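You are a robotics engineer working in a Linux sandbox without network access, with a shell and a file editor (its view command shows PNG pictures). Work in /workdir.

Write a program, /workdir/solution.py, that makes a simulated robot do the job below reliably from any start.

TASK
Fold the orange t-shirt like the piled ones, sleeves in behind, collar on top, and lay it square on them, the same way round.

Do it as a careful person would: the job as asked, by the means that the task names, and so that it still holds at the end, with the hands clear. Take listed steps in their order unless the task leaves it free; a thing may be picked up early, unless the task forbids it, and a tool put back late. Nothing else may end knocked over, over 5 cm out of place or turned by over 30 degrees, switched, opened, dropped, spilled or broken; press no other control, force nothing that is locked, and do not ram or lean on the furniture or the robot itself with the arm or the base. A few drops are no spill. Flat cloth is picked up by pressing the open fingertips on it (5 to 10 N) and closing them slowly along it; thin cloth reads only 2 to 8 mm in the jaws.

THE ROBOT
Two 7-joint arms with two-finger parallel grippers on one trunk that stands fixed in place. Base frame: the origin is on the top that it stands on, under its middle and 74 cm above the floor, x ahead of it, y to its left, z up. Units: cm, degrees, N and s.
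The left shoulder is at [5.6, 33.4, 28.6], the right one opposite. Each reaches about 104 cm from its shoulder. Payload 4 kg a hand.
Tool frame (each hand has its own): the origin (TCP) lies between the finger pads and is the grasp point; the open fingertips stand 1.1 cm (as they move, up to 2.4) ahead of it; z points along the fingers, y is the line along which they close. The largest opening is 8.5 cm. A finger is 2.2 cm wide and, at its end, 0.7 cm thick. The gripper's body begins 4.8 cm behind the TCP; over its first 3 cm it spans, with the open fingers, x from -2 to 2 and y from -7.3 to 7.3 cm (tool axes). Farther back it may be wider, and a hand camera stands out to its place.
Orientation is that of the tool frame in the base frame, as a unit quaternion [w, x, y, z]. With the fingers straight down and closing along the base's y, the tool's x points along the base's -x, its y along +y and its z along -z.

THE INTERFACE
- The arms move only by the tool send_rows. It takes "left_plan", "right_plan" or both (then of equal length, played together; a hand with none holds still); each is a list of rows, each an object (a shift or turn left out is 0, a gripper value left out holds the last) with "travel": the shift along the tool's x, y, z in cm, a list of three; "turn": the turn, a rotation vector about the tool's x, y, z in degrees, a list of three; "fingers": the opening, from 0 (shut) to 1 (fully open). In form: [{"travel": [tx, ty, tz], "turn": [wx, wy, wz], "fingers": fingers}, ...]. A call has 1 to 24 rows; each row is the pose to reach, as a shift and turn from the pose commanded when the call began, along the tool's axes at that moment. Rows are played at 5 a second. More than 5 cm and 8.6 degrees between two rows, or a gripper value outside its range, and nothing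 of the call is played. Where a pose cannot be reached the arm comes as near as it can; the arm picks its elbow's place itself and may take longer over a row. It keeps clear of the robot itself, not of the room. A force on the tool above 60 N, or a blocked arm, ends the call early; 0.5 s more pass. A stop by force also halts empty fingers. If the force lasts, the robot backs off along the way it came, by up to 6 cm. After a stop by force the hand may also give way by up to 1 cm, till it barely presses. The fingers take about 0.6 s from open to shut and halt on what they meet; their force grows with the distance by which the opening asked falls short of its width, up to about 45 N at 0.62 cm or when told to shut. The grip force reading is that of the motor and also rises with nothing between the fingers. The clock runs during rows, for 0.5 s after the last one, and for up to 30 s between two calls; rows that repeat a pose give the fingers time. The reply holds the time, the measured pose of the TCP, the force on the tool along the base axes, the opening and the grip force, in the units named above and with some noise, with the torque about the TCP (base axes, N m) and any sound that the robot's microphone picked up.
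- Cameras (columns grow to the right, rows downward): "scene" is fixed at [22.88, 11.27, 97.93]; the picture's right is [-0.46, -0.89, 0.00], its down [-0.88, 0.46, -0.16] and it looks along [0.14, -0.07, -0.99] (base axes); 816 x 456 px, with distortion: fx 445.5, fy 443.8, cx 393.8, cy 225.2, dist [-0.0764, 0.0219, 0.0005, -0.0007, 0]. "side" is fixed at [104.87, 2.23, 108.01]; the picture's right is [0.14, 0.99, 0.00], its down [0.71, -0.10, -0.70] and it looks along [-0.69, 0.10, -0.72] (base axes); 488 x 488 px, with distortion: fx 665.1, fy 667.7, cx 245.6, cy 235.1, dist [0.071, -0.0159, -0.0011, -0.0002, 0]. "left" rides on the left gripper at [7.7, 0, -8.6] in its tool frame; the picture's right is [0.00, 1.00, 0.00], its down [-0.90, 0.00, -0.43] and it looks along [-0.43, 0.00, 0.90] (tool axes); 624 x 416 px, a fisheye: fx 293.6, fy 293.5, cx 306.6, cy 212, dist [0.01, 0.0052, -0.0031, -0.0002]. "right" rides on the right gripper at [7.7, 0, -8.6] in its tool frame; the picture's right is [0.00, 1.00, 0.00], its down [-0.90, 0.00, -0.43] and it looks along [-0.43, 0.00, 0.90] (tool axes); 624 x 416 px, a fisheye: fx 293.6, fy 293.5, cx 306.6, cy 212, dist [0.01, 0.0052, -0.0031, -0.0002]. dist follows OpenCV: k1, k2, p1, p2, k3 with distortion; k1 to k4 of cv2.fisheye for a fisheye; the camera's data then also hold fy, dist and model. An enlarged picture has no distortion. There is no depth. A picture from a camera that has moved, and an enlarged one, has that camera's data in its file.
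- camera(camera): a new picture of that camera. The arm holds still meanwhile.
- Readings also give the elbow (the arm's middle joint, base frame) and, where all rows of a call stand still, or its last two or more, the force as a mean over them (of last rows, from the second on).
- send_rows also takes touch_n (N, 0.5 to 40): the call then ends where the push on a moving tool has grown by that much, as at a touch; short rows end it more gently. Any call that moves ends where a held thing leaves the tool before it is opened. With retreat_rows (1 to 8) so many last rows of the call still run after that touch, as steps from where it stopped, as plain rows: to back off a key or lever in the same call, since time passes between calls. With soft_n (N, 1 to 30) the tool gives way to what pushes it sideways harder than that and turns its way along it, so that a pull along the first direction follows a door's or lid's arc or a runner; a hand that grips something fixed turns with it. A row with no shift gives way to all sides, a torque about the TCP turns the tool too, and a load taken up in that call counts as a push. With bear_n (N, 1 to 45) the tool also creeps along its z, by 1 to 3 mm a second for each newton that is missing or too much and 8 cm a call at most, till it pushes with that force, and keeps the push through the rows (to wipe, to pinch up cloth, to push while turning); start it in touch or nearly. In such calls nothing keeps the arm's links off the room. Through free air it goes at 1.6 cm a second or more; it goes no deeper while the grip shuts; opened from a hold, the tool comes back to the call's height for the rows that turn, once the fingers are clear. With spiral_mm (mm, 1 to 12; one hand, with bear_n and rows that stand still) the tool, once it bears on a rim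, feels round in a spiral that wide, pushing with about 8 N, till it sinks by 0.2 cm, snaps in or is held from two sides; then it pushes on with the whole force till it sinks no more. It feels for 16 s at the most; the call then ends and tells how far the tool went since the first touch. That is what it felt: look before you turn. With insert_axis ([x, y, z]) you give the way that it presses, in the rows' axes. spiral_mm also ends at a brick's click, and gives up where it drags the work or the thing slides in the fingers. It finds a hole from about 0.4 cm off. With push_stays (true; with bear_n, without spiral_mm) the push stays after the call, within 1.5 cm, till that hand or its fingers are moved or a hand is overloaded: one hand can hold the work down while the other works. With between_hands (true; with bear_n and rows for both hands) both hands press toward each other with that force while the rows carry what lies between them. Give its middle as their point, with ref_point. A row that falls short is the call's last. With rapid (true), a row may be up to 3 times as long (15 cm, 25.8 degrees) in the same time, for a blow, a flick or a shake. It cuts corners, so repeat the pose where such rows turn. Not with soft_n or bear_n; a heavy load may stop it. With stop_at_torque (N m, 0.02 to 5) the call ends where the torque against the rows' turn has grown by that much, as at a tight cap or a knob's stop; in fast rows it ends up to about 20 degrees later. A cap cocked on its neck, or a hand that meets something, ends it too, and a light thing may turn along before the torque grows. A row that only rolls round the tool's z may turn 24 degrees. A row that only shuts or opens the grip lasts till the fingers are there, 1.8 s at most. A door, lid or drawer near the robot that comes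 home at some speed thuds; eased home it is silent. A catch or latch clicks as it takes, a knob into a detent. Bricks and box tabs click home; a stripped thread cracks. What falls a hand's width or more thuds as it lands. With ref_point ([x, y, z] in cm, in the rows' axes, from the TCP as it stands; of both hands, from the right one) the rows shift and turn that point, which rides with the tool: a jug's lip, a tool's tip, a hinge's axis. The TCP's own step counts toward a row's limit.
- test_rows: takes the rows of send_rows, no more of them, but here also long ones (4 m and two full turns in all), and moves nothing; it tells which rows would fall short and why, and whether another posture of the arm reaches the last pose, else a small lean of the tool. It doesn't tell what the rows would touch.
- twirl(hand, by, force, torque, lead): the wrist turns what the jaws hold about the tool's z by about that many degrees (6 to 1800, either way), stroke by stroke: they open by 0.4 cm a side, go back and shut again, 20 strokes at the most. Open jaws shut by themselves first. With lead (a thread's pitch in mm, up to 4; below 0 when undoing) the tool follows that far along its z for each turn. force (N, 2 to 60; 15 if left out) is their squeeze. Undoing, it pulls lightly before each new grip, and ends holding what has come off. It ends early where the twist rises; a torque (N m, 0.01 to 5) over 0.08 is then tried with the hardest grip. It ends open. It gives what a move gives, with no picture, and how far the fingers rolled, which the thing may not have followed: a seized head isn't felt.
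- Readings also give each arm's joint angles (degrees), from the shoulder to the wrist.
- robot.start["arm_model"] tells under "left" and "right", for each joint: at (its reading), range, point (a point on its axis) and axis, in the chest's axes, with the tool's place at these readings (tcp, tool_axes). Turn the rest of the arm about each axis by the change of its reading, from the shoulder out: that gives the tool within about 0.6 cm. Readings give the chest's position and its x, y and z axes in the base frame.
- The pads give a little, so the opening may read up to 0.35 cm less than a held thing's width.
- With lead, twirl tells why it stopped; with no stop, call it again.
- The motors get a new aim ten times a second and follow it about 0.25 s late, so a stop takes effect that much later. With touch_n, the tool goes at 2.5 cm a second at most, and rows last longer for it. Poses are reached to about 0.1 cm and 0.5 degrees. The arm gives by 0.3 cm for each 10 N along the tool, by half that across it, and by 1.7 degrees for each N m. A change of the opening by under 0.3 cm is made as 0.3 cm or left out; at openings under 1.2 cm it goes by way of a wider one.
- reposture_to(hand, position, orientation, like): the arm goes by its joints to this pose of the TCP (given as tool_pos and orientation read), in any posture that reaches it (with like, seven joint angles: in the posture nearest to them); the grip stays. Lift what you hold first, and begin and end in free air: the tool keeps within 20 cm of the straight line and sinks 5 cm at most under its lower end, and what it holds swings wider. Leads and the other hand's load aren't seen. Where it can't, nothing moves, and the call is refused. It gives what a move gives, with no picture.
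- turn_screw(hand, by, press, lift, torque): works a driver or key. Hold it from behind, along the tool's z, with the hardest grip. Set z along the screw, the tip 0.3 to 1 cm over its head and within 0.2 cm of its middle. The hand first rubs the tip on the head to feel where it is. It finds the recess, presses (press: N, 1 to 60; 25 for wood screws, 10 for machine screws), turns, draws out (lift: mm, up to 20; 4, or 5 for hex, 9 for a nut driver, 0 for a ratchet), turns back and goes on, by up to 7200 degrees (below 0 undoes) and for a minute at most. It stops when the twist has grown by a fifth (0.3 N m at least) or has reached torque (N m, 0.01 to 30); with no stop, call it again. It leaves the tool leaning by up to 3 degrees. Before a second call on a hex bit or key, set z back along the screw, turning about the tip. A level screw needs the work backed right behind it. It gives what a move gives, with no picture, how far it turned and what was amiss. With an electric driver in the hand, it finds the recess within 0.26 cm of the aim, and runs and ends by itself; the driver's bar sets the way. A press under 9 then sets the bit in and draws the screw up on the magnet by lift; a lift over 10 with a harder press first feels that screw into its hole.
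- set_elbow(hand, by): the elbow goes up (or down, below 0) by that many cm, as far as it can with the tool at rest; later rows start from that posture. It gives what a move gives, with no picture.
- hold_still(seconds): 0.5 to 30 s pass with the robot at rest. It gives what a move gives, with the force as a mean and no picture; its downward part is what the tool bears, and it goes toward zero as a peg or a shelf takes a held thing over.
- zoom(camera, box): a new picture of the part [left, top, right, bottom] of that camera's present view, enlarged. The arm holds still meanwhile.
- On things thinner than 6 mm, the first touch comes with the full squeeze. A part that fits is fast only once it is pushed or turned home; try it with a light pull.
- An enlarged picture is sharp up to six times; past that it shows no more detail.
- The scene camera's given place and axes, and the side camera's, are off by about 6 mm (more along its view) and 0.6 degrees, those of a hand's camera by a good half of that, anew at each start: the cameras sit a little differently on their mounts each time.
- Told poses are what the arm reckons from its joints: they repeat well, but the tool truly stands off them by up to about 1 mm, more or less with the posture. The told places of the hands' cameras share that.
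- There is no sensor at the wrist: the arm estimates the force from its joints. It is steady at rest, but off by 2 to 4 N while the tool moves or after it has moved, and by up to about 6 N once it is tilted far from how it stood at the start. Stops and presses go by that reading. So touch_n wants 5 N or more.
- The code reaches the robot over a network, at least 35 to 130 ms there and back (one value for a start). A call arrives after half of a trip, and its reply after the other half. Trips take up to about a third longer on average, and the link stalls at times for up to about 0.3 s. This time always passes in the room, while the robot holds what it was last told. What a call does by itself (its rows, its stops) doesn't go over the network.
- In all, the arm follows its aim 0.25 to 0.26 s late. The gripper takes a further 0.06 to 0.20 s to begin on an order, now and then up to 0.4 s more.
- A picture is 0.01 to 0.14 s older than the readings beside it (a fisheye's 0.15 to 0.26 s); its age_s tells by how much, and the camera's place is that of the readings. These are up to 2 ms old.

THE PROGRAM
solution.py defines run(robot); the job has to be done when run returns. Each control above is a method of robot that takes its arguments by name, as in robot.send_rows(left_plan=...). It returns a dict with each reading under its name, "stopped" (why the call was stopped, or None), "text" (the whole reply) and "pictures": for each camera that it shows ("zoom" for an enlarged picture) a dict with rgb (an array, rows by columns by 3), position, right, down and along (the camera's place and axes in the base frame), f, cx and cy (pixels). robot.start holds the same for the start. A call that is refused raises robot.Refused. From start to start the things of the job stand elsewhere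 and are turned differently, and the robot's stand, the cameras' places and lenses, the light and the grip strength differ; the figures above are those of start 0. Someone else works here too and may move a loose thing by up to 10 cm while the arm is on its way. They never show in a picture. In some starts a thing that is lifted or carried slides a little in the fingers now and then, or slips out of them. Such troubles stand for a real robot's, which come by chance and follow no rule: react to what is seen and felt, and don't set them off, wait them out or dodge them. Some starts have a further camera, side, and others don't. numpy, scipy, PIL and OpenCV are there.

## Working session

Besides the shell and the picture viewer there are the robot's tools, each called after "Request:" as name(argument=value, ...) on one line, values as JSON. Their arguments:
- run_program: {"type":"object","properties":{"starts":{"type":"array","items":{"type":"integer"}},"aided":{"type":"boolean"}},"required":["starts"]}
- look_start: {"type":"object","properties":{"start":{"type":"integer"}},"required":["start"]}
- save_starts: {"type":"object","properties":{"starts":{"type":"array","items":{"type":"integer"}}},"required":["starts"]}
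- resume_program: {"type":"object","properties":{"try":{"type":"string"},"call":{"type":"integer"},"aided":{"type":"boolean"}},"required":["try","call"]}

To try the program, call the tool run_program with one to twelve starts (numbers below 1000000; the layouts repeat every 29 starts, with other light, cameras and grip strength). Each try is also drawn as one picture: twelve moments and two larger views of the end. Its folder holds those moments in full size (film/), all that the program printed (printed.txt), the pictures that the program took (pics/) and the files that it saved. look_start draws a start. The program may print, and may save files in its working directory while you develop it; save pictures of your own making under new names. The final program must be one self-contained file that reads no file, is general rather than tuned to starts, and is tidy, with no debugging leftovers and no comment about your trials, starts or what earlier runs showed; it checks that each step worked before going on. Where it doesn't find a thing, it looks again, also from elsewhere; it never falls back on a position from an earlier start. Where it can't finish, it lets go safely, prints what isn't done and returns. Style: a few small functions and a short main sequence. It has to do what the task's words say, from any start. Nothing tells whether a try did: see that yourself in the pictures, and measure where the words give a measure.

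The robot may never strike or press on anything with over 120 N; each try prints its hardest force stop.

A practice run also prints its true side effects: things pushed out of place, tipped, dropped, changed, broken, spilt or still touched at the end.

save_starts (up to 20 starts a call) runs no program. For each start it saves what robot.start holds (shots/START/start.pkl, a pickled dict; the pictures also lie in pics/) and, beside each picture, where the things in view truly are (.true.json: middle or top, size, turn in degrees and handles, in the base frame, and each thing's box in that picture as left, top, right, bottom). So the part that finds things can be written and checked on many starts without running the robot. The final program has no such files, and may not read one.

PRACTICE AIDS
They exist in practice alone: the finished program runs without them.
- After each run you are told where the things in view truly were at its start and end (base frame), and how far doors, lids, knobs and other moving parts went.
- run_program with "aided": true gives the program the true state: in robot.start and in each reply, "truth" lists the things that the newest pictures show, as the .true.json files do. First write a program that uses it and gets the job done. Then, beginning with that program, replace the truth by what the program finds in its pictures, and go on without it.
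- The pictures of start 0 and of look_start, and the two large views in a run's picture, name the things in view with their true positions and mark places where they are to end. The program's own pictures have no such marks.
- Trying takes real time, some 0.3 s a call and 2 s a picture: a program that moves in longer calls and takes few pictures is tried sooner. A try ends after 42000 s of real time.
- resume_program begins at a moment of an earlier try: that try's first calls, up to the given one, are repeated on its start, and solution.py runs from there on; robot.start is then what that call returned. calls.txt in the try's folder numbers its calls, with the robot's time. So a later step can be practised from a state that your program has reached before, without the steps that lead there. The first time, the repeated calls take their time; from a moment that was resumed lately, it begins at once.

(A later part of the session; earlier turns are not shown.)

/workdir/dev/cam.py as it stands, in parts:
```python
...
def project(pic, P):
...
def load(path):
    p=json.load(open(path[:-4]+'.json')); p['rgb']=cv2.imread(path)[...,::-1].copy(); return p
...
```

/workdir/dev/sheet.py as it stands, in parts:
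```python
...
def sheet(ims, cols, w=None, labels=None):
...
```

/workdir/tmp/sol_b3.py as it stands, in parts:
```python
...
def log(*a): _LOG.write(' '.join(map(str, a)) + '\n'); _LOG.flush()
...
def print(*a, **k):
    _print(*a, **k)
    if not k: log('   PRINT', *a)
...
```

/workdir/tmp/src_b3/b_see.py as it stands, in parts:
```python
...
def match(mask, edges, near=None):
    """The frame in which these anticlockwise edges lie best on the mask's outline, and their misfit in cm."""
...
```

View /workdir/tmp/a.png

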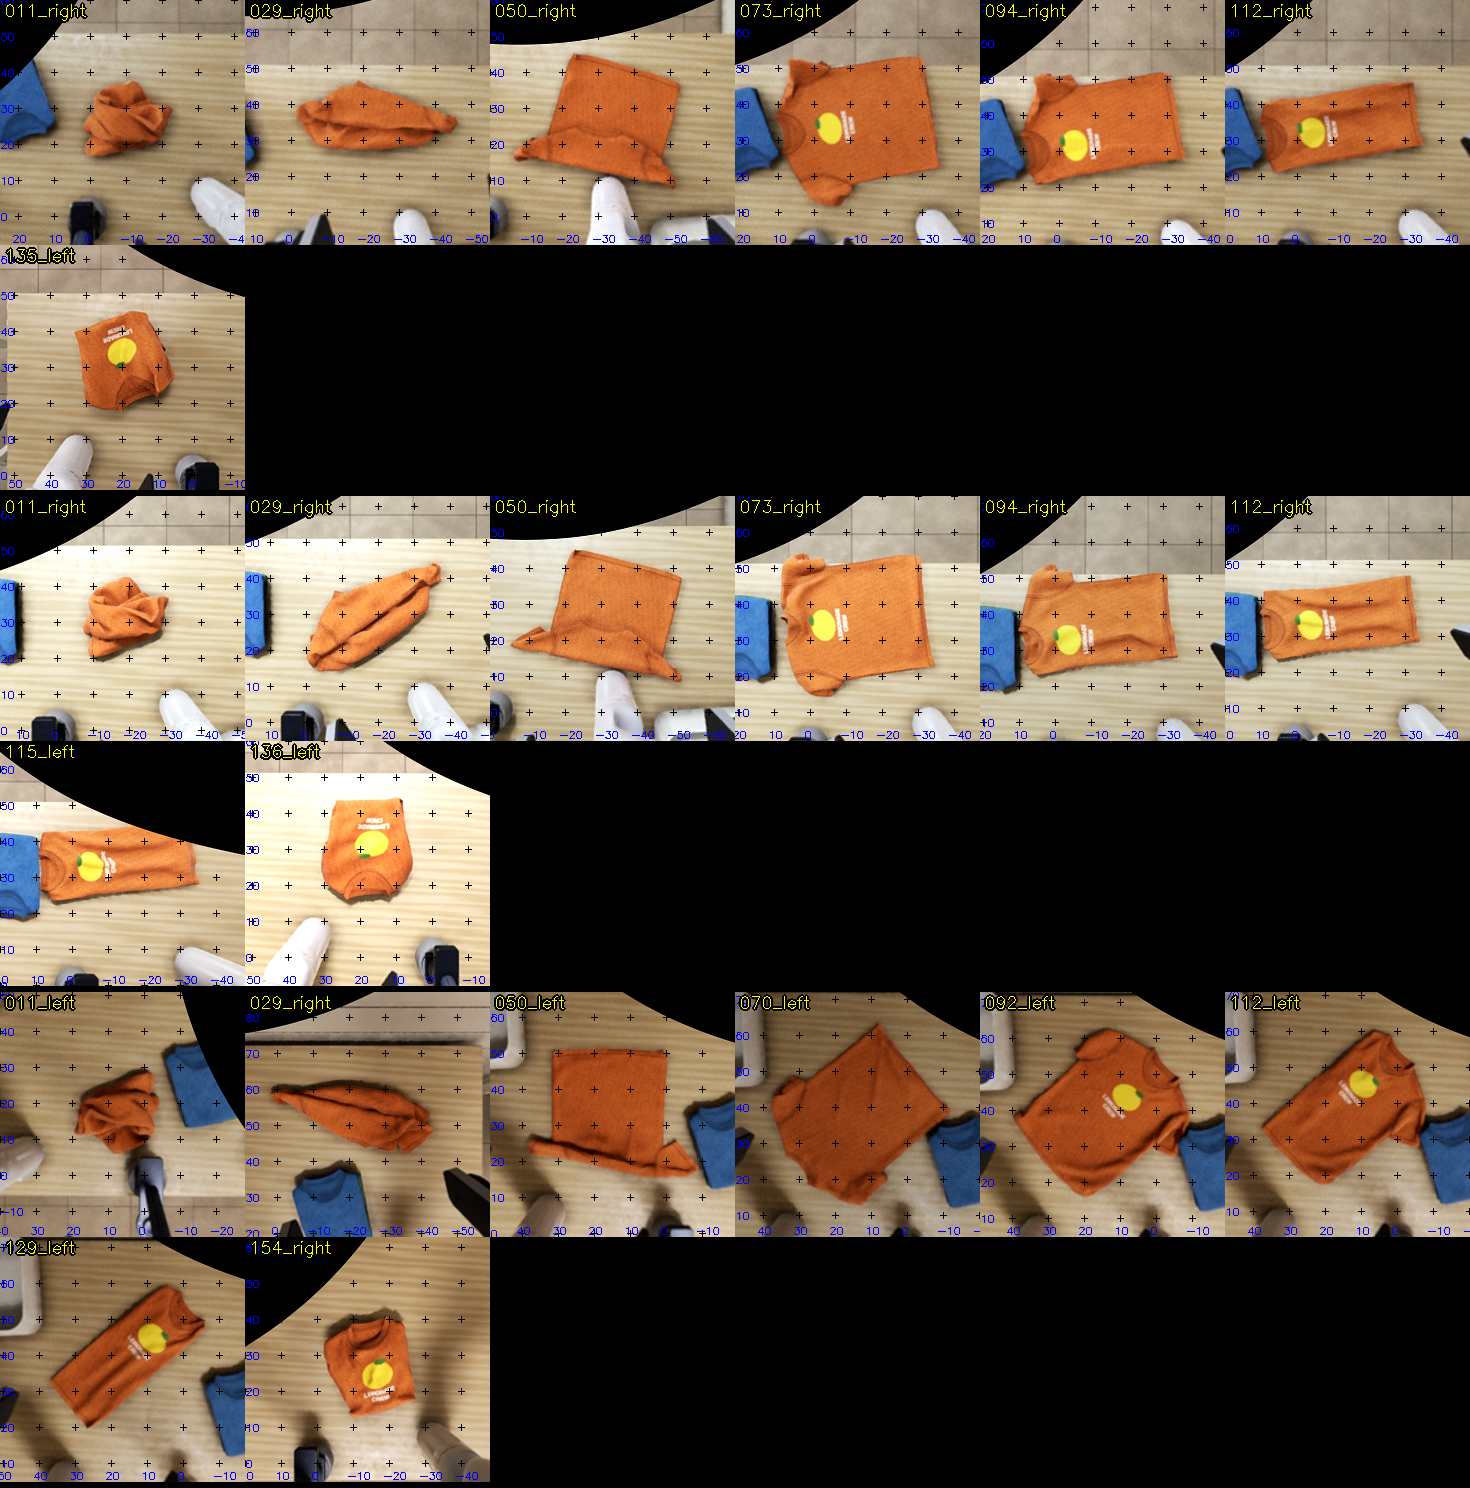

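View /workdir/tmp/b.png

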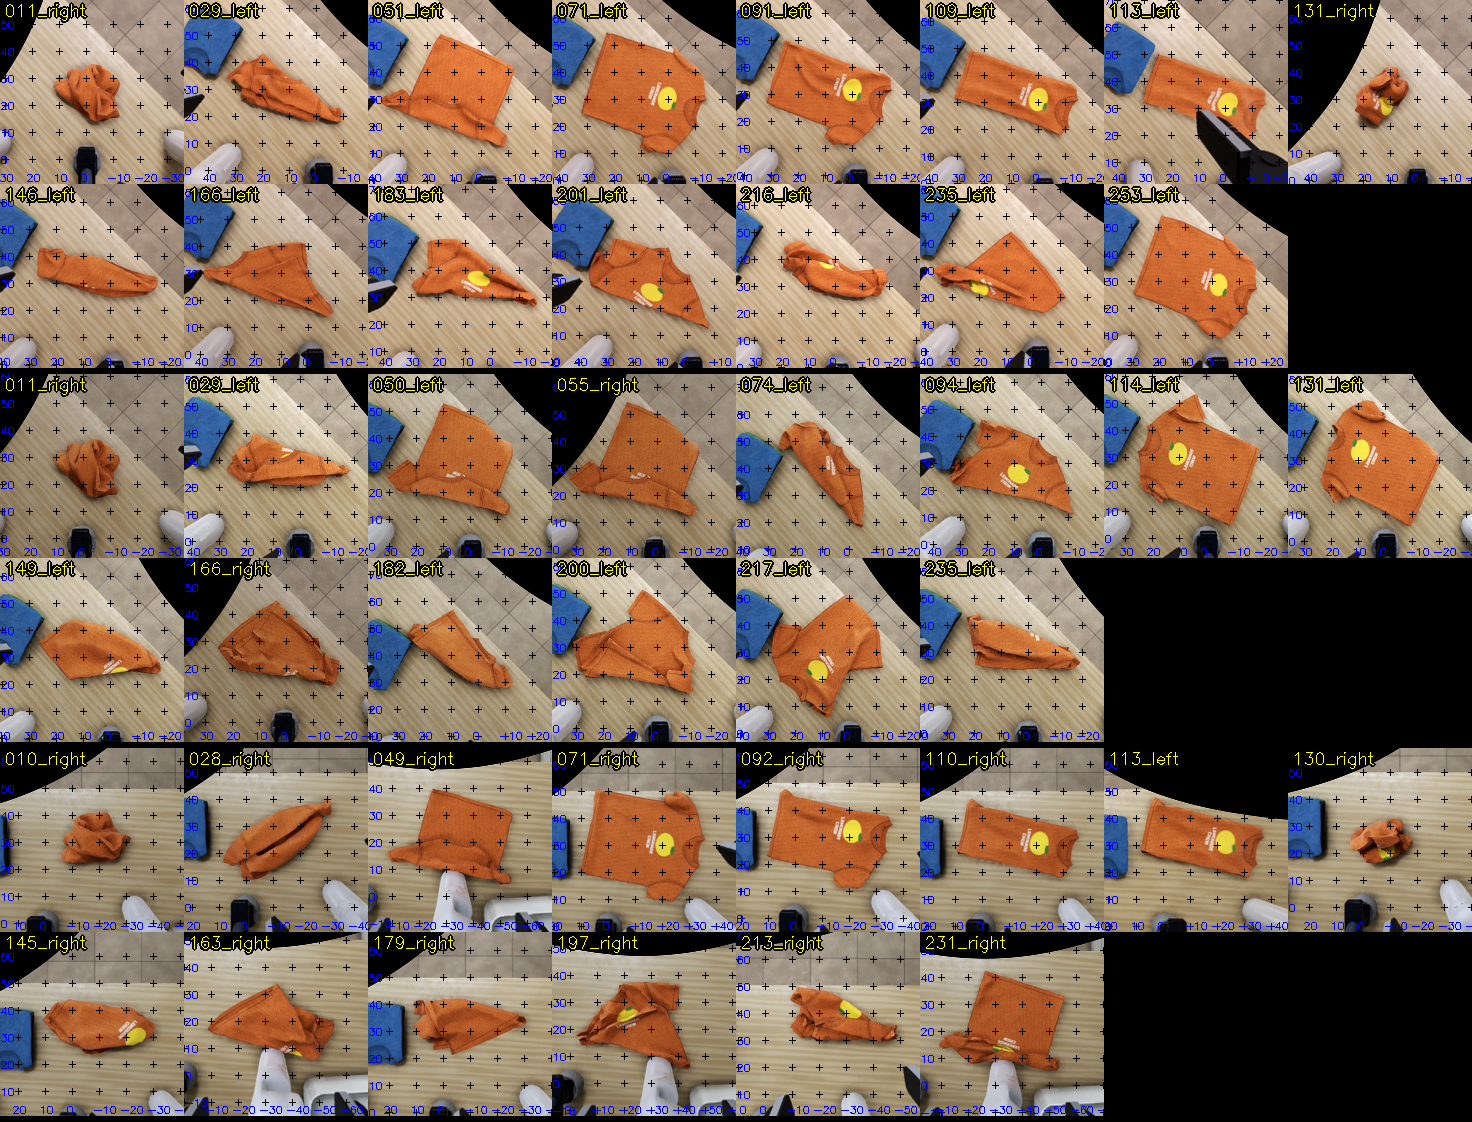

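View /workdir/runs/015_start12/film.png

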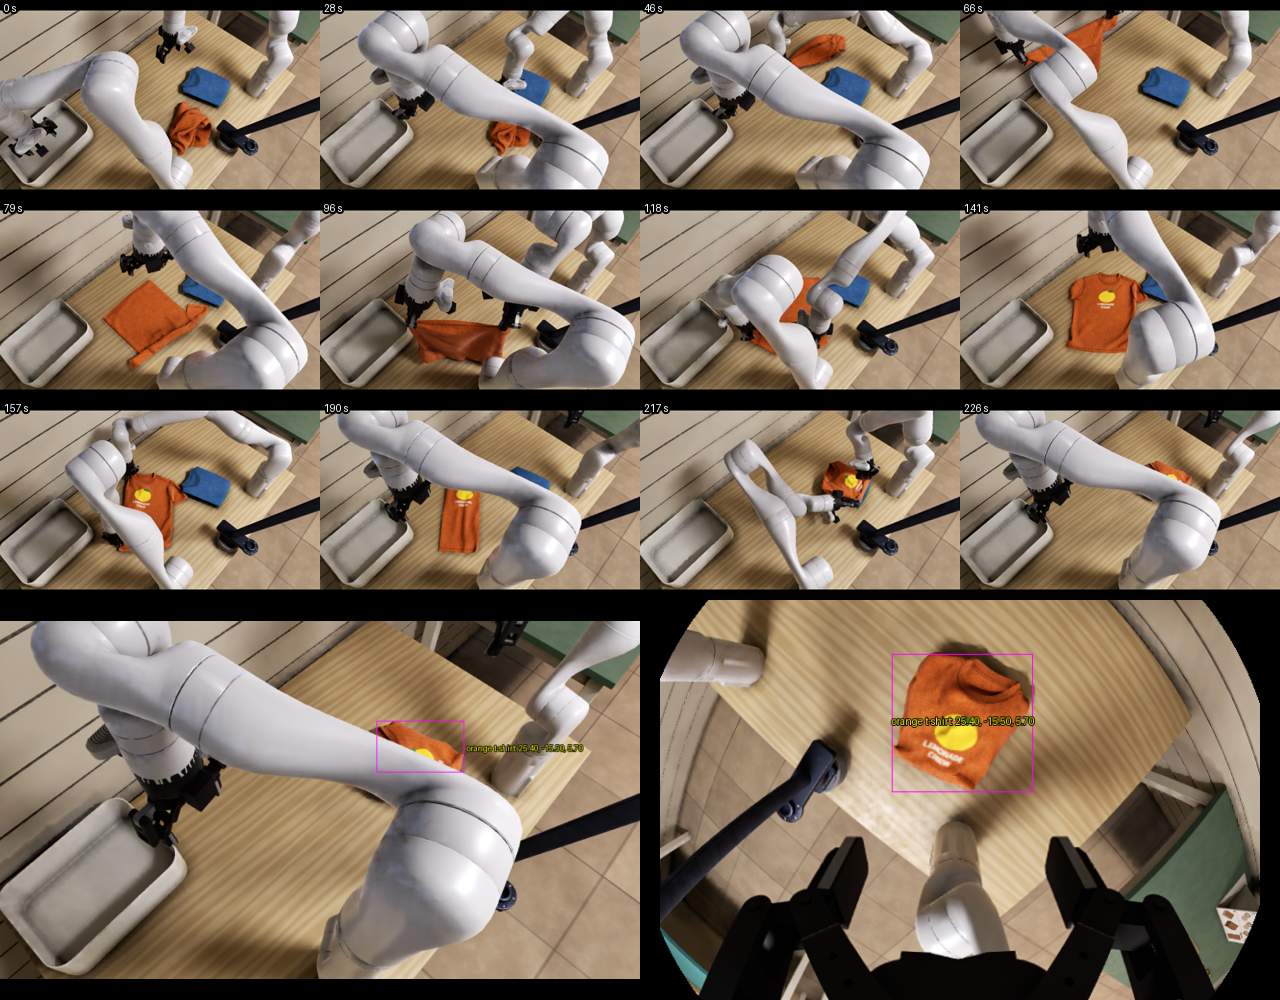

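```bash
cd /workdir; cat > dev/lg.py <<'E'
import sys,re
run=sys.argv[1]; pat=sys.argv[2] if len(sys.argv)>2 else ''; fl=sys.argv[3] if len(sys.argv)>3 else ''
on=False
for l in open(f'/workdir/runs/{run}/log.txt'):
    l=l.rstrip()
    if re.match(r'\d+ t',l): on=bool(re.search(pat,' '.join(l.split()[:4])))
    if not on: continue
    if ' TRUTH' in l and 't' not in fl: continue
    if l.startswith('   ALL') and 'a' not in fl: continue
    if 'q' not in fl: l=re.sub(r' q\[[^]]*\]','',l)
    if 'f' not in fl: l=re.sub(r' F\[[^]]*\]| ff\d+','',l)
    l=re.sub(r'!! stopped in row (\d+) \((\w)\w* hand\): (TOUCH|the force on the tool changed).*',r'TOUCH',l)
    print(l[:1500 if 'a' in fl else 330])
E
for i in 12 6 18; do echo == $i; python3 dev/lg.py 015_start$i "pile_up|press|misplace|look_for_pile|hang|let_go" | tail -22 | grep -v "travel\|^[0-9]* t[0-9.]* w[0-9]* [a-z_/]* [a-z]*$"; done; grep ALL runs/015_start12/log.txt | cut -c1-1500
```

```text
== 12
68 t127.7 w1692 spread/hang/carry  | l [33.9,41.2,37.9,40,9.9,-0.3] w0.41 | r [14.8,25.2,37.9,39.9,0,10] w0.43
74 t135.1 w1832 spread/let_go/glide  | l [62,7.6,12.8,40,9.9,0.3] w2.47 | r [42.7,-8.5,12.8,40.1,-0.4,0.1] w2.57
83 t148.8 w1896 tuck/pinch/press_and_close  | l [33.5,34.6,0.4,-48.7,-8.1,9.3] w3.0 TOUCH
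84 t150.3 w1924 tuck/pinch/press_and_close  | r [57.6,7.1,0.2,-48.9,0,0.1] w3.0 TOUCH
85 t152.3 w1976 tuck/pinch/press_and_close  | l [33.6,34.6,0.4,-48.7,-8.1,9.3] w0.48 | r [57.6,7.1,0.2,-48.9,0.2,0.2] w0.41
92 t160.4 w2149 tuck/let_go/glide  | l [34.9,36,13.2,-48.9,-8.6,4.9] w2.47 | r [59,8.4,13,-48.6,9.9,-0.2] w2.52
99 t172.9 w2238 tuck/pinch/press_and_close  | l [21.7,24.7,0.6,-47.8,-14.1,15.6] w3.05 TOUCH
100 t174.4 w2275 tuck/pinch/press_and_close  | r [46.9,-3.1,0.2,-48.2,-0.1,0.2] w3.05 TOUCH
101 t175.9 w2321 tuck/pinch/press_and_close  | l [21.8,24.6,0.6,-47.8,-14.1,15.6] w0.41 | r [47,-3.3,0.3,-48.2,-0.2,0.1] w0.41
108 t183.3 w2505 tuck/let_go/glide  | l [21,24.3,13.2,-48,-19.1,10.9] w2.52 | r [46.4,-4,13.1,-47.8,0.1,-0.2] w2.47
   pile (26.2,-15.1) 15.4 21.6 x 17.8
116 t195.5 w2554 pile_up/pile_up/pinch  | l [45.2,21.5,2.3,40.8,-10.8,-9.1] w4.01 | r [34.2,11.9,2.2,41.1,7,6.4] w4.03
117 t197.3 w2584 pile_up/pinch/press_and_close  | l [45.3,21.5,0.2,41,-10.4,-9.2] w4.01 TOUCH
118 t199.2 w2623 pile_up/pinch/press_and_close  | r [34.3,12,0.2,41.1,7,6.4] w4.03 TOUCH
119 t200.8 w2666 pile_up/pinch/press_and_close  | l [45.4,21.5,0.4,41,-10.5,-9.1] w0.31 | r [34.4,12,0.4,41,7.4,6.5] w0.6
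120 t204.8 w2765 pile_up/hang/carry  | l [38.9,-5.4,29.4,105.3,-17.7,-30.5] w0.31 | r [42,-16.7,29.4,105.4,19,10.9] w0.43
123 t213.6 w2950 hang/unwind/settle  | r [42,-16.7,29.4,105.2,19,10.9] w0.43
124 t217.3 w3049 pile_up/pile_up/carry  | l [15.2,-10.7,6.5,105.7,-33.5,-59.1] w0.31 | r [18.9,-24.7,6.6,105.6,-19,-11.1] w0.41
127 t220.2 w3107 pile_up/let_go/glide  | l [15.2,-10.8,18.5,105.4,-38.8,-67.3] w3.53 | r [19,-24.6,18.6,105.6,-19.1,-11] w3.53
   PRINT off by 2.5
== 6
47 t90.5 w1256 spread/pinch/press_and_close  | l [42,-24.4,0.4,73.8,-1.6,-5.3] w0.43 | r [34.6,-49.9,0.4,73.7,2.5,8] w0.4
48 t96.0 w1393 spread/hang/carry  | l [43.1,14.6,41,10.1,0.1,-9.8] w0.43 | r [16.9,10.1,41.1,10,-0,0.3] w0.36
54 t104.2 w1561 spread/let_go/glide  | l [51.2,-31.8,13,9.7,11,-19.1] w2.52 | r [25.2,-36.4,13.1,9.8,-19,10.9] w2.48
64 t125.0 w1639 tuck/pinch/press_and_close  | l [23.2,4.3,0.3,-80.6,-0.8,4.2] w3.01 TOUCH
65 t126.4 w1665 tuck/pinch/press_and_close  | r [29.5,-32,0.7,-80.2,-4.7,26] w2.95 TOUCH
66 t128.4 w1710 tuck/pinch/press_and_close  | l [23.2,4.2,0.3,-80.6,-0.8,4.2] w0.4 | r [29.5,-32.1,0.7,-80.2,-4.8,26.1] w0.4
73 t136.0 w1853 tuck/let_go/glide  | l [21.4,3.9,13.1,-80.1,5.1,8.4] w2.52 | r [27.7,-32.3,13.2,-80.1,-14.8,8.7] w2.48
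80 t147.0 w1908 tuck/pinch/press_and_close  | l [39.7,6.8,0.2,-81.8,0.1,-0.1] w3.04 TOUCH
81 t148.5 w1935 tuck/pinch/press_and_close  | r [45.1,-29.9,0.2,98.2,-0,0.2] w3.01 TOUCH
82 t150.5 w1987 tuck/pinch/press_and_close  | l [39.7,6.7,0.3,-81.8,0.1,-0.1] w0.4 | r [45,-29.8,0.3,98.1,0.2,0.1] w0.4
89 t158.8 w2138 tuck/let_go/glide  | l [40.6,7.1,13.2,-81.6,0,0] w2.52 | r [46,-29.7,13.2,98.2,-0,0.2] w2.52
   pile None
97 t170.5 w2178 pile_up/pile_up/pinch  | l [42.2,-11.9,2.7,9.4,-25,-4.3] w3.04 | r [26.4,-14.5,2.3,9.6,-9.7,-1.5] w3.01
98 t172.5 w2215 pile_up/pinch/press_and_close  | l [42.3,-11.9,0.6,9.9,-24.7,-4.3] w3.08 TOUCH
99 t174.3 w2261 pile_up/pinch/press_and_close  | r [26.5,-14.5,0.5,9.6,-9.5,-1.5] w3.04 TOUCH
100 t175.8 w2314 pile_up/pinch/press_and_close  | l [42.4,-11.8,0.6,9.8,-24.8,-4.2] w0.43 | r [26.5,-14.5,0.6,9.6,-9.5,-1.5] w0.43
101 t180.9 w2466 pile_up/hang/carry  | l [15.8,21.6,29.4,108.9,-19,-10.9] w0.36 | r [20.3,9.3,29.3,109,11.1,19.1] w0.36
104 t184.8 w2584 pile_up/pile_up/carry  | l [38.6,30.8,6.6,109,-5.2,-8.8] w0.4 | r [43.7,15.5,6.5,108.8,-0.2,10.2] w0.4
107 t187.2 w2645 pile_up/let_go/glide  | l [38.6,30.8,18.7,108.8,-4.8,-8.7] w3.47 | r [43.7,15.6,18.5,108.8,-0.1,10.1] w3.47
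   PRINT off by 3.1
== 18
47 t90.5 w1227 spread/pinch/press_and_close  | l [42.3,-23.4,0.3,75.1,-1.6,-5.7] w0.36 | r [35.7,-49.2,0.4,75.3,2.2,8.2] w0.28
48 t95.8 w1344 spread/hang/carry  | l [43.1,14.7,40.9,10,0.1,-10] w0.36 | r [16.8,10.1,40.8,10.2,-0.1,-0.1] w0.28
54 t103.6 w1520 spread/let_go/glide  | l [51.2,-31.6,13,9.9,10.9,-19] w2.44 | r [25,-36.2,13,9.9,-18.6,11.2] w2.48
64 t124.2 w1605 tuck/pinch/press_and_close  | l [25.4,3.3,0.3,-82.6,-0.3,3.1] w3.0 TOUCH
65 t125.6 w1630 tuck/pinch/press_and_close  | r [29.5,-30.5,0.8,-82.6,-3.9,30.7] w3.0 TOUCH
66 t127.7 w1679 tuck/pinch/press_and_close  | l [25.4,3.3,0.3,-82.6,-0.2,3.2] w0.32 | r [29.6,-30.7,0.8,-82.7,-3.9,30.5] w0.36
73 t135.5 w1843 tuck/let_go/glide  | l [21.8,2.8,13.1,-83.1,4.9,8.3] w2.52 | r [26.2,-31.1,13.3,-82.6,-14.8,8.3] w2.52
80 t147.0 w1903 tuck/pinch/press_and_close  | l [41.4,6.7,0.2,-84,0.2,0.1] w3.0 TOUCH
81 t148.4 w1933 tuck/pinch/press_and_close  | r [45,-28.9,0.3,95.9,-0,0.2] w2.96 TOUCH
82 t150.0 w1977 tuck/pinch/press_and_close  | l [41.4,6.6,0.3,-84,0.3,0.2] w0.4 | r [45,-28.8,0.4,95.9,0.2,0] w0.36
89 t158.3 w2151 tuck/let_go/glide  | l [43.8,6.9,13.2,-84.5,0,-0.2] w2.48 | r [47.3,-28.8,13.3,95.9,-0.2,-0] w2.48
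   pile None
97 t173.3 w2202 pile_up/pile_up/pinch  | l [42.2,-12.3,2.4,-83.3,1.6,-13.9] w4.52 | r [28.2,-14,2.3,97.1,1.3,-11.1] w4.52
98 t175.2 w2236 pile_up/pinch/press_and_close  | l [42.2,-12.3,0.4,-82.9,1.7,-13.9] w4.56 TOUCH
99 t177.1 w2284 pile_up/pinch/press_and_close  | r [28.3,-13.9,0.3,97.1,1.6,-11] w4.52 TOUCH
100 t178.7 w2343 pile_up/pinch/press_and_close  | l [41.9,-12.5,0.6,-82.9,1.4,-14.1] w0.68 | r [28.5,-13.7,0.5,96.7,2.1,-10.9] w0.64
101 t183.3 w2489 pile_up/hang/carry  | l [15.8,24.1,29.2,0.4,-18.5,-11] w0.52 | r [15.7,13.1,29.3,180.1,10.5,18.9] w0.56
104 t187.3 w2613 pile_up/pile_up/carry  | l [40.2,25.3,6.5,-0.1,-9,-5.4] w0.64 | r [40.1,11.8,6.5,180,4.8,9.3] w0.56
107 t190.1 w2666 pile_up/let_go/glide  | l [40.1,25.4,18.5,-0.3,-9,-4.8] w3.52 | r [40,11.7,18.5,180.1,4.8,8.8] w3.48
   PRINT off by 3.0
   ALL [{'name': 'orange t-shirt', 'centre': [25.4, -15.5, 5.7], 'corners': [[38.3, -23.3, 4.7], [32.8, -3.9, 5.5], [13.3, -10.7, 5.5], [18.2, -26.7, 5.7]], 'top_z': 8.6, 'own_corners': [[30.8, -5.7, 4.6], [31.9, -18.2, 5.5], [30.9, -13.1, 4.7], [29.5, -12.2, 4.6]], 'lies_open': 0.31, 'neck': [37.9, -14.5, 4.2]}, {'name': 'folded blue t-shirt', 'centre': [25.6, -15.6, 3.1], 'size': [18.9, 22.9, 2.1], 'yaw': -75.0, 'tilt': 0, 'foot_top_z': [2.1, 4.2]}, {'name': 'folded green t-shirt', 'centre': [25.8, -15.8, 1.0], 'size': [18.9, 22.9, 2.1], 'yaw': -78.0, 'tilt': 0, 'foot_top_z': [-0.2, 2.2]}]
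```

```bash
cd /workdir; cat dev/cam.py | head -40; cat > dev/fin.py <<'E'
import sys,glob,os,re,json; sys.path.insert(0,'/workdir/dev')
from cam import *; from sheet import sheet
heading=lambda d:np.exp(1j*np.radians(d))
def pile_of(run):
    i=int(run.split('start')[1])%29; b=[t for t in json.load(open(f'/workdir/shots/{i}/pics/000_scene.true.json'))['things'] if 'blue' in t['name']][0]
    return complex(*b['centre'][:2]),heading(b['yaw']+90)
def rect(p,o,a,z,S=11,half=17):
    g=(half-(np.arange(2*half*S)+.5)/S); W=o+a*(g[:,None]+1j*g[None]); uv=project(p,np.dstack([W.real,W.imag,np.full(W.shape,z)])).astype(np.float32)
    return cv2.remap(p['rgb'],uv[...,0],uv[...,1],cv2.INTER_CUBIC)[...,::-1].copy()
def boxes(im,S=11,half=17):
    for m,c in ((0,(255,120,0)),(2.5,(0,0,0))): cv2.rectangle(im,(round(S*(half-9.45-m)),round(S*(half-11.45-m))),(round(S*(half+9.45+m)),round(S*(half+11.45+m))),c,1)
    return im
def crop(p,c,r=20,N=374):
    u=project(p,np.array([c]))[0]; d=np.linalg.norm(np.array(c)-p['position']); k=r/d*p['f']; M=np.float32([[N/2/k,0,N/2-u[0]*N/2/k],[0,N/2/k,N/2-u[1]*N/2/k]]); return cv2.warpAffine(p['rgb'],M,(N,N),flags=cv2.INTER_CUBIC)[...,::-1].copy()
if __name__=='__main__':
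    ims=[];labs=[]
    for run in sys.argv[1:]:
        o,a=pile_of(run); F=[f for f in sorted(glob.glob(f'/workdir/runs/{run}/pics/*.png'))]; last=lambda pat,k=1:load([f for f in F if re.search(pat,f)][-k])
        ims+=[boxes(rect(last('left|right'),o,a,5.5)),crop(last('side',3),[o.real+10*a.real,o.imag+10*a.imag,16],24),crop(last('side',2),[o.real,o.imag,6]),crop(last('side'),[o.real,o.imag,6])]; labs+=[run,'','','']
    cv2.imwrite('/workdir/tmp/a.png',sheet(ims,4,None,labs))
E
python3 dev/fin.py 015_start12 015_start6 015_start18; for i in 6 18; do grep ALL runs/015_start$i/log.txt | cut -c1-420; done
```

```text
import numpy as np, cv2, json, pickle
def project(pic, P):
    P=np.asarray(P,float); d=P-np.asarray(pic['position'])
    x=d@np.asarray(pic['right']); y=d@np.asarray(pic['down']); z=d@np.asarray(pic['along'])
    fy=pic.get('fy',pic['f']); k=pic.get('dist'); 
    if pic.get('model')=='fisheye':
        r=np.hypot(x,y)+1e-9; t=np.arctan2(r,z); t2=t*t
        td=t*(1+t2*(k[0]+t2*(k[1]+t2*(k[2]+t2*k[3]))))
        u,v=x/r*td,y/r*td; ok=t<1.15
    else:
        ok=z>1; z=np.maximum(z,1e-3); u,v=x/z,y/z; r2=u*u+v*v; ok&=r2<2.0
        if k is not None and len(k):
            s=1+r2*(k[0]+r2*(k[1]+r2*k[4]))
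            u,v=u*s+2*k[2]*u*v+k[3]*(r2+2*u*u), v*s+k[2]*(r2+2*v*v)+2*k[3]*u*v
    px=np.stack([u*pic['f']+pic['cx'],v*fy+pic['cy']],-1)
    return np.where(ok[...,None],px,-1e4)
def top(pic,xr=(-50,100),yr=(-90,90),s=3,z=0):
    xs=np.arange(xr[1],xr[0],-1/s); ys=np.arange(yr[1],yr[0],-1/s)
    X,Y=np.meshgrid(xs,ys,indexing='ij'); P=np.stack([X,Y,np.full_like(X,z)],-1)
    px=project(pic,P).astype(np.float32)
    return cv2.remap(pic['rgb'],px[...,0],px[...,1],cv2.INTER_CUBIC)
def load(path):
    p=json.load(open(path[:-4]+'.json')); p['rgb']=cv2.imread(path)[...,::-1].copy(); return p
def start(i): return pickle.load(open(f'/workdir/shots/{i}/start.pkl','rb'))
   ALL [{'name': 'orange t-shirt', 'centre': [32.1, 19.6, 5.4], 'corners': [[20.0, 28.4, 5.9], [27.2, 6.2, 4.6], [43.9, 13.8, 6.0], [38.9, 32.1, 6.7]], 'top_z': 8.9, 'own_corners': [[27.3, 8.2, 3.5], [21.0, 27.5, 4.2], [24.7, 19.8, 4.8], [26.6, 13.4, 5.1]], 'lies_open': 0.33, 'neck': [21.7, 15.8, 4.3]}, {'name': 'folded blue t-shirt', 'centre': [31.8, 19.8, 3.1], 'size': [18.9, 22.9, 2.1], 'yaw': 109.0, 'tilt': 0, 'f
   ALL [{'name': 'orange t-shirt', 'centre': [31.4, 18.2, 5.5], 'corners': [[20.7, 28.9, 3.9], [19.8, 9.5, 2.9], [42.2, 9.4, 5.5], [41.8, 26.3, 5.5]], 'top_z': 8.9, 'own_corners': [[28.4, 13.3, 5.4], [25.5, 26.8, 4.6], [25.0, 22.8, 4.3], [21.4, 16.5, 4.6]], 'lies_open': 0.34, 'neck': [18.0, 18.2, 3.7]}, {'name': 'folded blue t-shirt', 'centre': [30.2, 18.7, 3.1], 'size': [18.9, 22.9, 2.1], 'yaw': 88.0, 'tilt': 0, 'fo
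```

View /workdir/tmp/a.png

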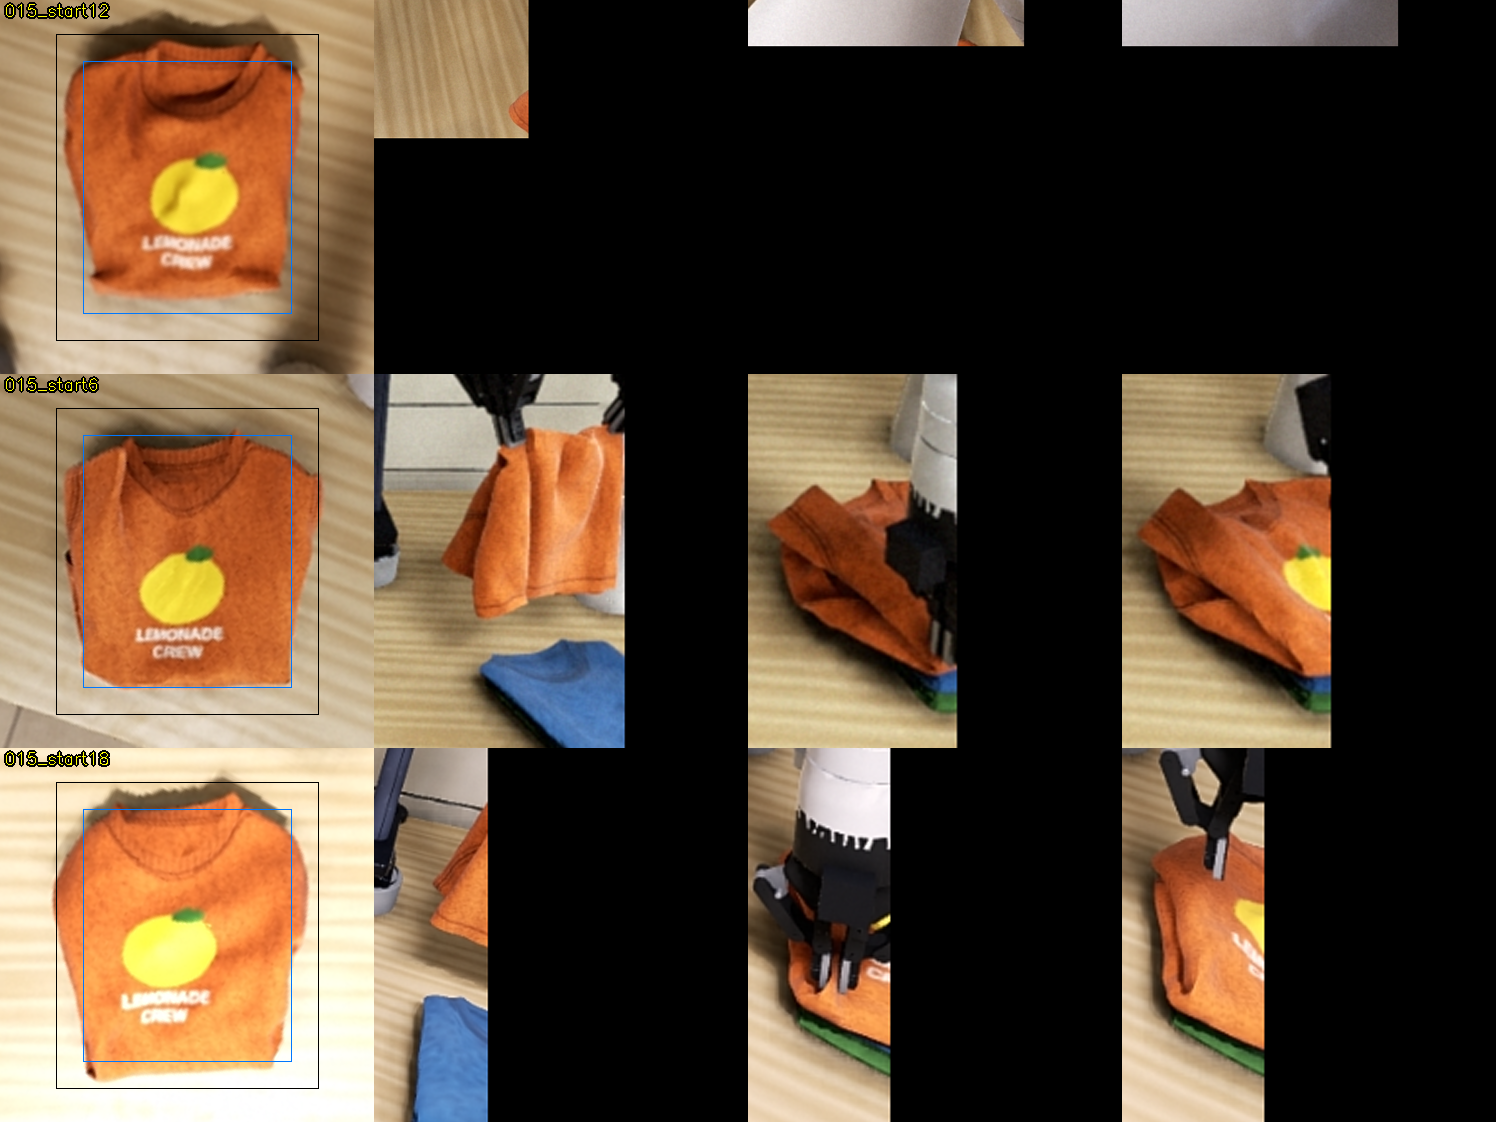

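```bash
cd /workdir; for i in 3 25; do echo == $i; python3 dev/lg.py 015_start$i "pile_up|put_down" qf | grep -v "^[0-9]* t[0-9.]* w[0-9]* [a-z_/]* [a-z]*$" | head -12 | cut -c1-520;  grep -o "'.* out of reach.*" runs/015_start$i/log.txt; done; echo; for i in 3 25 12 6 18; do grep "look_for_shirt/look_at" runs/015_start$i/log.txt | grep -o "open.*" | head -8 | tr '\n' ';'; grep box runs/015_start$i/log.txt; done; python3 dev/lg.py 015_start13 "" t | grep -E "match|PRINT|site" | head -24
```

```text
== 3
   pile (48.3,38.7) 148.8 21.8 x 18.1
95 t164.8 w2090 pile_up/pinch/travel  | l [35.4,25.3,29,-5.4,2.7,1.8] F[-0,-1,0] w3.0 ff0 q[57,-3,38,108,5,73,-15] | r [37.1,-15.3,28.2,75.3,-19.9,6.4] F[-3,-2,-0] w3.05 ff0 q[-1,23,-29,85,-4,90,49]
96 t169.1 w2102 pile_up/pinch/travel  | l [27.1,12.3,12.2,-19.3,-6.5,2.4] F[-0,-1,0] w3.0 ff0 q[65,18,29,122,-14,50,-7] | r [42,7,13,160.9,-39.6,14] F[-4,-3,-0] w3.05 ff0 q[14,68,-48,50,6,93,114]
99 t170.6 w2117 pile_up/pile_up/pinch  | l [27.1,12.3,2.2,-19.4,-7.2,2.4] F[-1,-0,-0] w3.0 ff0 q[56,32,20,127,-26,32,4] | r [41.9,7.1,2.8,160.9,-39.7,14.1] F[-3,-2,-0] w3.05 ff0 q[14,76,-46,53,9,84,119]
100 t172.2 w2146 pile_up/pinch/press_and_close  | l [27.2,12.2,0.6,-19.4,-6.5,2.6] F[-2,-1,3] w3.0 ff0 q[56,35,19,128,-28,28,6] TOUCH
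101 t174.0 w2187 pile_up/pinch/press_and_close  | r [41.9,7.1,0.9,160.8,-39.6,14.1] F[-5,-2,2] w3.05 ff0 q[14,77,-46,53,10,83,119] TOUCH
102 t175.6 w2233 pile_up/pinch/press_and_close  | l [27.4,12.2,0.7,-19.3,-6.4,2.5] F[-2,-1,2] w0.43 ff8 q[56,35,19,128,-28,28,6] | r [41.8,7.1,1,160.8,-39.7,14.1] F[-4,-1,3] w0.41 ff7 q[14,77,-46,53,10,83,119]
103 t178.7 w2332 pile_up/hang/carry  | l [31,25.5,30.7,-50.2,10.2,-17.6] F[0,0,0] w0.41 ff8 q[63,-28,41,120,6,65,26] | r [38.6,16.2,31.5,129.9,-18.9,29.4] F[-2,0,3] w0.36 ff6 q[15,41,-48,64,-4,73,79] !! stopped in row 13 (left hand): the arm was blocked (upper arm on something outside); the commanded pose is now
   PRINT a hand was held up
104 t183.2 w2475 put_down/glide  | l [27.2,18.9,9.2,-49.8,-17.4,-30.8] F[-1,-1,-0] w0.41 ff6 q[36,40,60,133,-54,76,114] | r [34.9,9.3,8.9,129.7,0.1,21.9] F[-1,-2,2] w0.36 ff6 q[24,36,-32,109,10,23,73] !! None ['the left upper arm leant on something, up to 37 N', 'hardest press of base, trunk or arm so far: 58 N', 'stops so far: 
105 t186.1 w2540 put_down/let_go/glide  | l [27.2,18.9,21.2,-50.1,-17.6,-30.7] F[-2,-1,0] w2.47 ff0 q[51,20,72,124,-39,85,91] | r [34.9,9.4,20.8,129.7,0.2,21.8] F[-2,-0,2] w2.57 ff0 q[18,26,-40,100,4,42,75] !! None ['hardest press of base, trunk or arm so far: 58 N', 'stops so far: 1']
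== 25
   pile (29.9,22.6) -180.0 21.8 x 17.8
95 t159.8 w2442 pile_up/pinch/travel  | l [32.6,4.4,27.9,-19.6,3.1,-1.5] F[1,1,-1] w4.52 ff0 q[32,11,-20,96,5,71,-33] | r [28.9,-22.5,27.3,83,8.5,0.3] F[2,-2,1] w4.52 ff0 q[10,-13,-15,120,0,65,58]
96 t163.5 w2453 pile_up/pinch/travel  | l [38.7,-12.7,12,-15.2,-0.2,0.3] F[0,0,-1] w4.52 ff0 q[46,44,-16,74,12,64,-48] | r [25.5,-9.1,12.6,165.1,32.5,-8.7] F[1,0,2] w4.52 ff0 q[50,28,-48,131,60,64,23]
99 t165.1 w2469 pile_up/pile_up/pinch  | l [38.8,-12.9,2.1,-15.1,0.1,-0.2] F[0,0,-1] w4.52 ff0 q[47,51,-14,80,14,51,-49] | r [25.6,-9.2,2.7,164.8,32.4,-8.8] F[0,0,3] w4.52 ff0 q[58,46,-39,136,79,61,-1]
100 t166.9 w2515 pile_up/pinch/press_and_close  | l [38.8,-12.9,0.3,-15.1,0.1,-0.2] F[1,1,1] w4.52 ff0 q[47,53,-13,80,14,49,-49] TOUCH
101 t169.3 w2575 pile_up/pinch/press_and_close  | r [25.5,-9.2,0.7,164.6,32.6,-9] F[-0,0,5] w4.52 ff0 q[64,47,-30,136,82,55,-4] TOUCH
102 t171.4 w2648 pile_up/pinch/press_and_close  | l [39,-12.9,0.6,-14.9,0.2,-0.3] F[-0,1,4] w0.46 ff42 q[47,52,-13,80,14,49,-49] | r [25.4,-9.1,0.8,164.5,32.8,-8.9] F[1,2,7] w0.68 ff6 q[65,47,-30,136,81,56,-4]
103 t177.6 w2815 pile_up/hang/carry  | l [20.5,10.3,31.2,-73.5,-6.9,-3.5] F[2,-3,-1] w0.46 ff42 q[-46,13,-106,104,5,80,12] | r [17.6,19.5,31.5,108.5,8.5,10.7] F[0,2,-1] w0.46 ff41 q[49,32,-58,74,38,80,3] !! None ['right hand out of reach, approached as far as the arm can: row 18 (row 18: the arm would meet the other arm; short b
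   PRINT a hand was held up
104 t183.0 w2932 put_down/glide  | l [26.6,-11.5,9.3,-73.3,-8.2,-5.2] F[1,1,-2] w0.46 ff42 q[28,48,-53,93,34,56,-16] | r [23.3,-1.9,8.9,108.1,34.1,0.3] F[1,0,1] w0.42 ff41 q[62,36,-42,130,72,62,-51]
105 t185.9 w2984 put_down/let_go/glide  | l [26.6,-11.5,21.1,-73.3,-8.2,-5.2] F[-0,-0,-1] w2.51 ff0 q[26,40,-60,83,26,72,-12] | r [23.2,-2,20.8,108.1,34.4,0.3] F[0,1,0] w2.51 ff0 q[52,18,-51,121,53,68,-24]
'right hand out of reach, approached as far as the arm can: row 18 (row 18: the arm would meet the other arm; short by 0.7 cm and 3.0 degrees)']

open 0.24 top 7.3;open_out/look_for_shirt/look_at left TRUTH own [[31.4,11.6,0.5],[31.9,21.8,0.5],[34.7,32.8,1.3],[23.8,-7.1,1.4]] neck [34.6,11.4,2.3] open 0.34 top 5.3;open 0.73 top 2.3;open 0.91 top 2.8;open 0.91 top 2.8;open 0.73 top 2.8;open 0.53 top 2.3;open 0.18 top 10.2;   box (33.7,8.2) -109.2 43.3 x 18.9
open 0.24 top 7.3;open_out/look_for_shirt/look_at right TRUTH own [[29.6,-13.9,0.1],[11.8,0.6,0.2],[18.7,8.4,0.7],[37.9,-28.9,0.8]] neck [31,-10.5,0.2] open 0.42 top 5.1;open 0.65 top 3.4;open 0.93 top 3.3;open 0.93 top 3.3;open 0.71 top 2.9;open 0.54 top 3.0;open 0.18 top 11.3;   box (31.6,-13.0) -105.2 42.5 x 20.1
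open 0.24 top 7.3;open_out/look_for_shirt/look_at right TRUTH own [[49.9,-19.4,0.2],[52.3,-42.7,0.2],[48.1,-43.4,1.1],[55.1,-1.2,1.1]] neck [44.9,-19.8,0.4] open 0.36 top 4.5;open 0.75 top 4.0;open 0.92 top 3.4;open 0.92 top 3.4;open 0.92 top 3.4;open 0.89 top 2.8;open 0.89 top 2.8;   box (40.6,15.6) -48.9 43.6 x 18.3
open 0.24 top 7.3;open_out/look_for_shirt/look_at right TRUTH own [[38.1,-27.2,0.1],[34,-4.8,0.2],[37.3,-1.7,1.4],[35,-42.1,0.1]] neck [43.7,-22.7,0.2] open 0.38 top 4.4;open 0.69 top 3.1;open 0.93 top 3.7;open 0.93 top 3.7;open 0.71 top 3.7;open 0.54 top 2.7;open 0.33 top 8.9;   box (34.2,-11.8) 99.6 43.9 x 19.6
open 0.24 top 7.3;open_out/look_for_shirt/look_at right TRUTH own [[33.7,-18,0.4],[14,-3.3,0.2],[16.4,-1.3,1.1],[41,-35.3,0.1]] neck [34.8,-13.1,0.2] open 0.41 top 4.7;open 0.69 top 3.6;open 0.87 top 3.7;open 0.87 top 3.7;open 0.68 top 2.8;open 0.51 top 3.0;open 0.34 top 8.9;   box (35.3,-11.3) 96.9 43.0 x 18.9
   match n11 1.96 at (16.8,29.6) 97 area 361
   match n10 1.27 at (31.2,12.5) 112 area 361
   match n10 1.15 at (14.2,-10.2) 173 area 361
   match n4 1.72 at (16.8,29.5) 97 area 361
   site 2.3 (27.5,-17.5) -100
   site 7.6 (27.5,-17.5) -120
   site 9.3 (20.0,7.5) 170
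   site 23.7 (50.0,30.0) 10
   match n11 1.54 at (10.9,18.5) 145 area 1091
   match n10 0.87 at (39.8,-12.4) -57 area 1091
   match n10 1.03 at (51.3,2.9) -17 area 1091
   match n4 0.99 at (9.7,16.7) 149 area 1091
   site 4.6 (27.5,-17.5) -100
   site 8.1 (17.5,-7.5) -150
   PRINT the shirt has been moved
   match n11 1.56 at (12.9,20.1) 144 area 1141
   match n10 0.82 at (41.4,-11.7) -56 area 1141
   match n10 1.04 at (52.5,3.4) -17 area 1141
   match n4 1.10 at (12.1,19.0) 146 area 1141
   site 6.3 (20.0,-5.0) -150
   site 8.3 (27.5,-17.5) -120
   site 9.1 (20.0,7.5) 170
   site 20.4 (50.0,30.0) 10
   match n11 1.64 at (11.8,-6.8) -127 area 868
```

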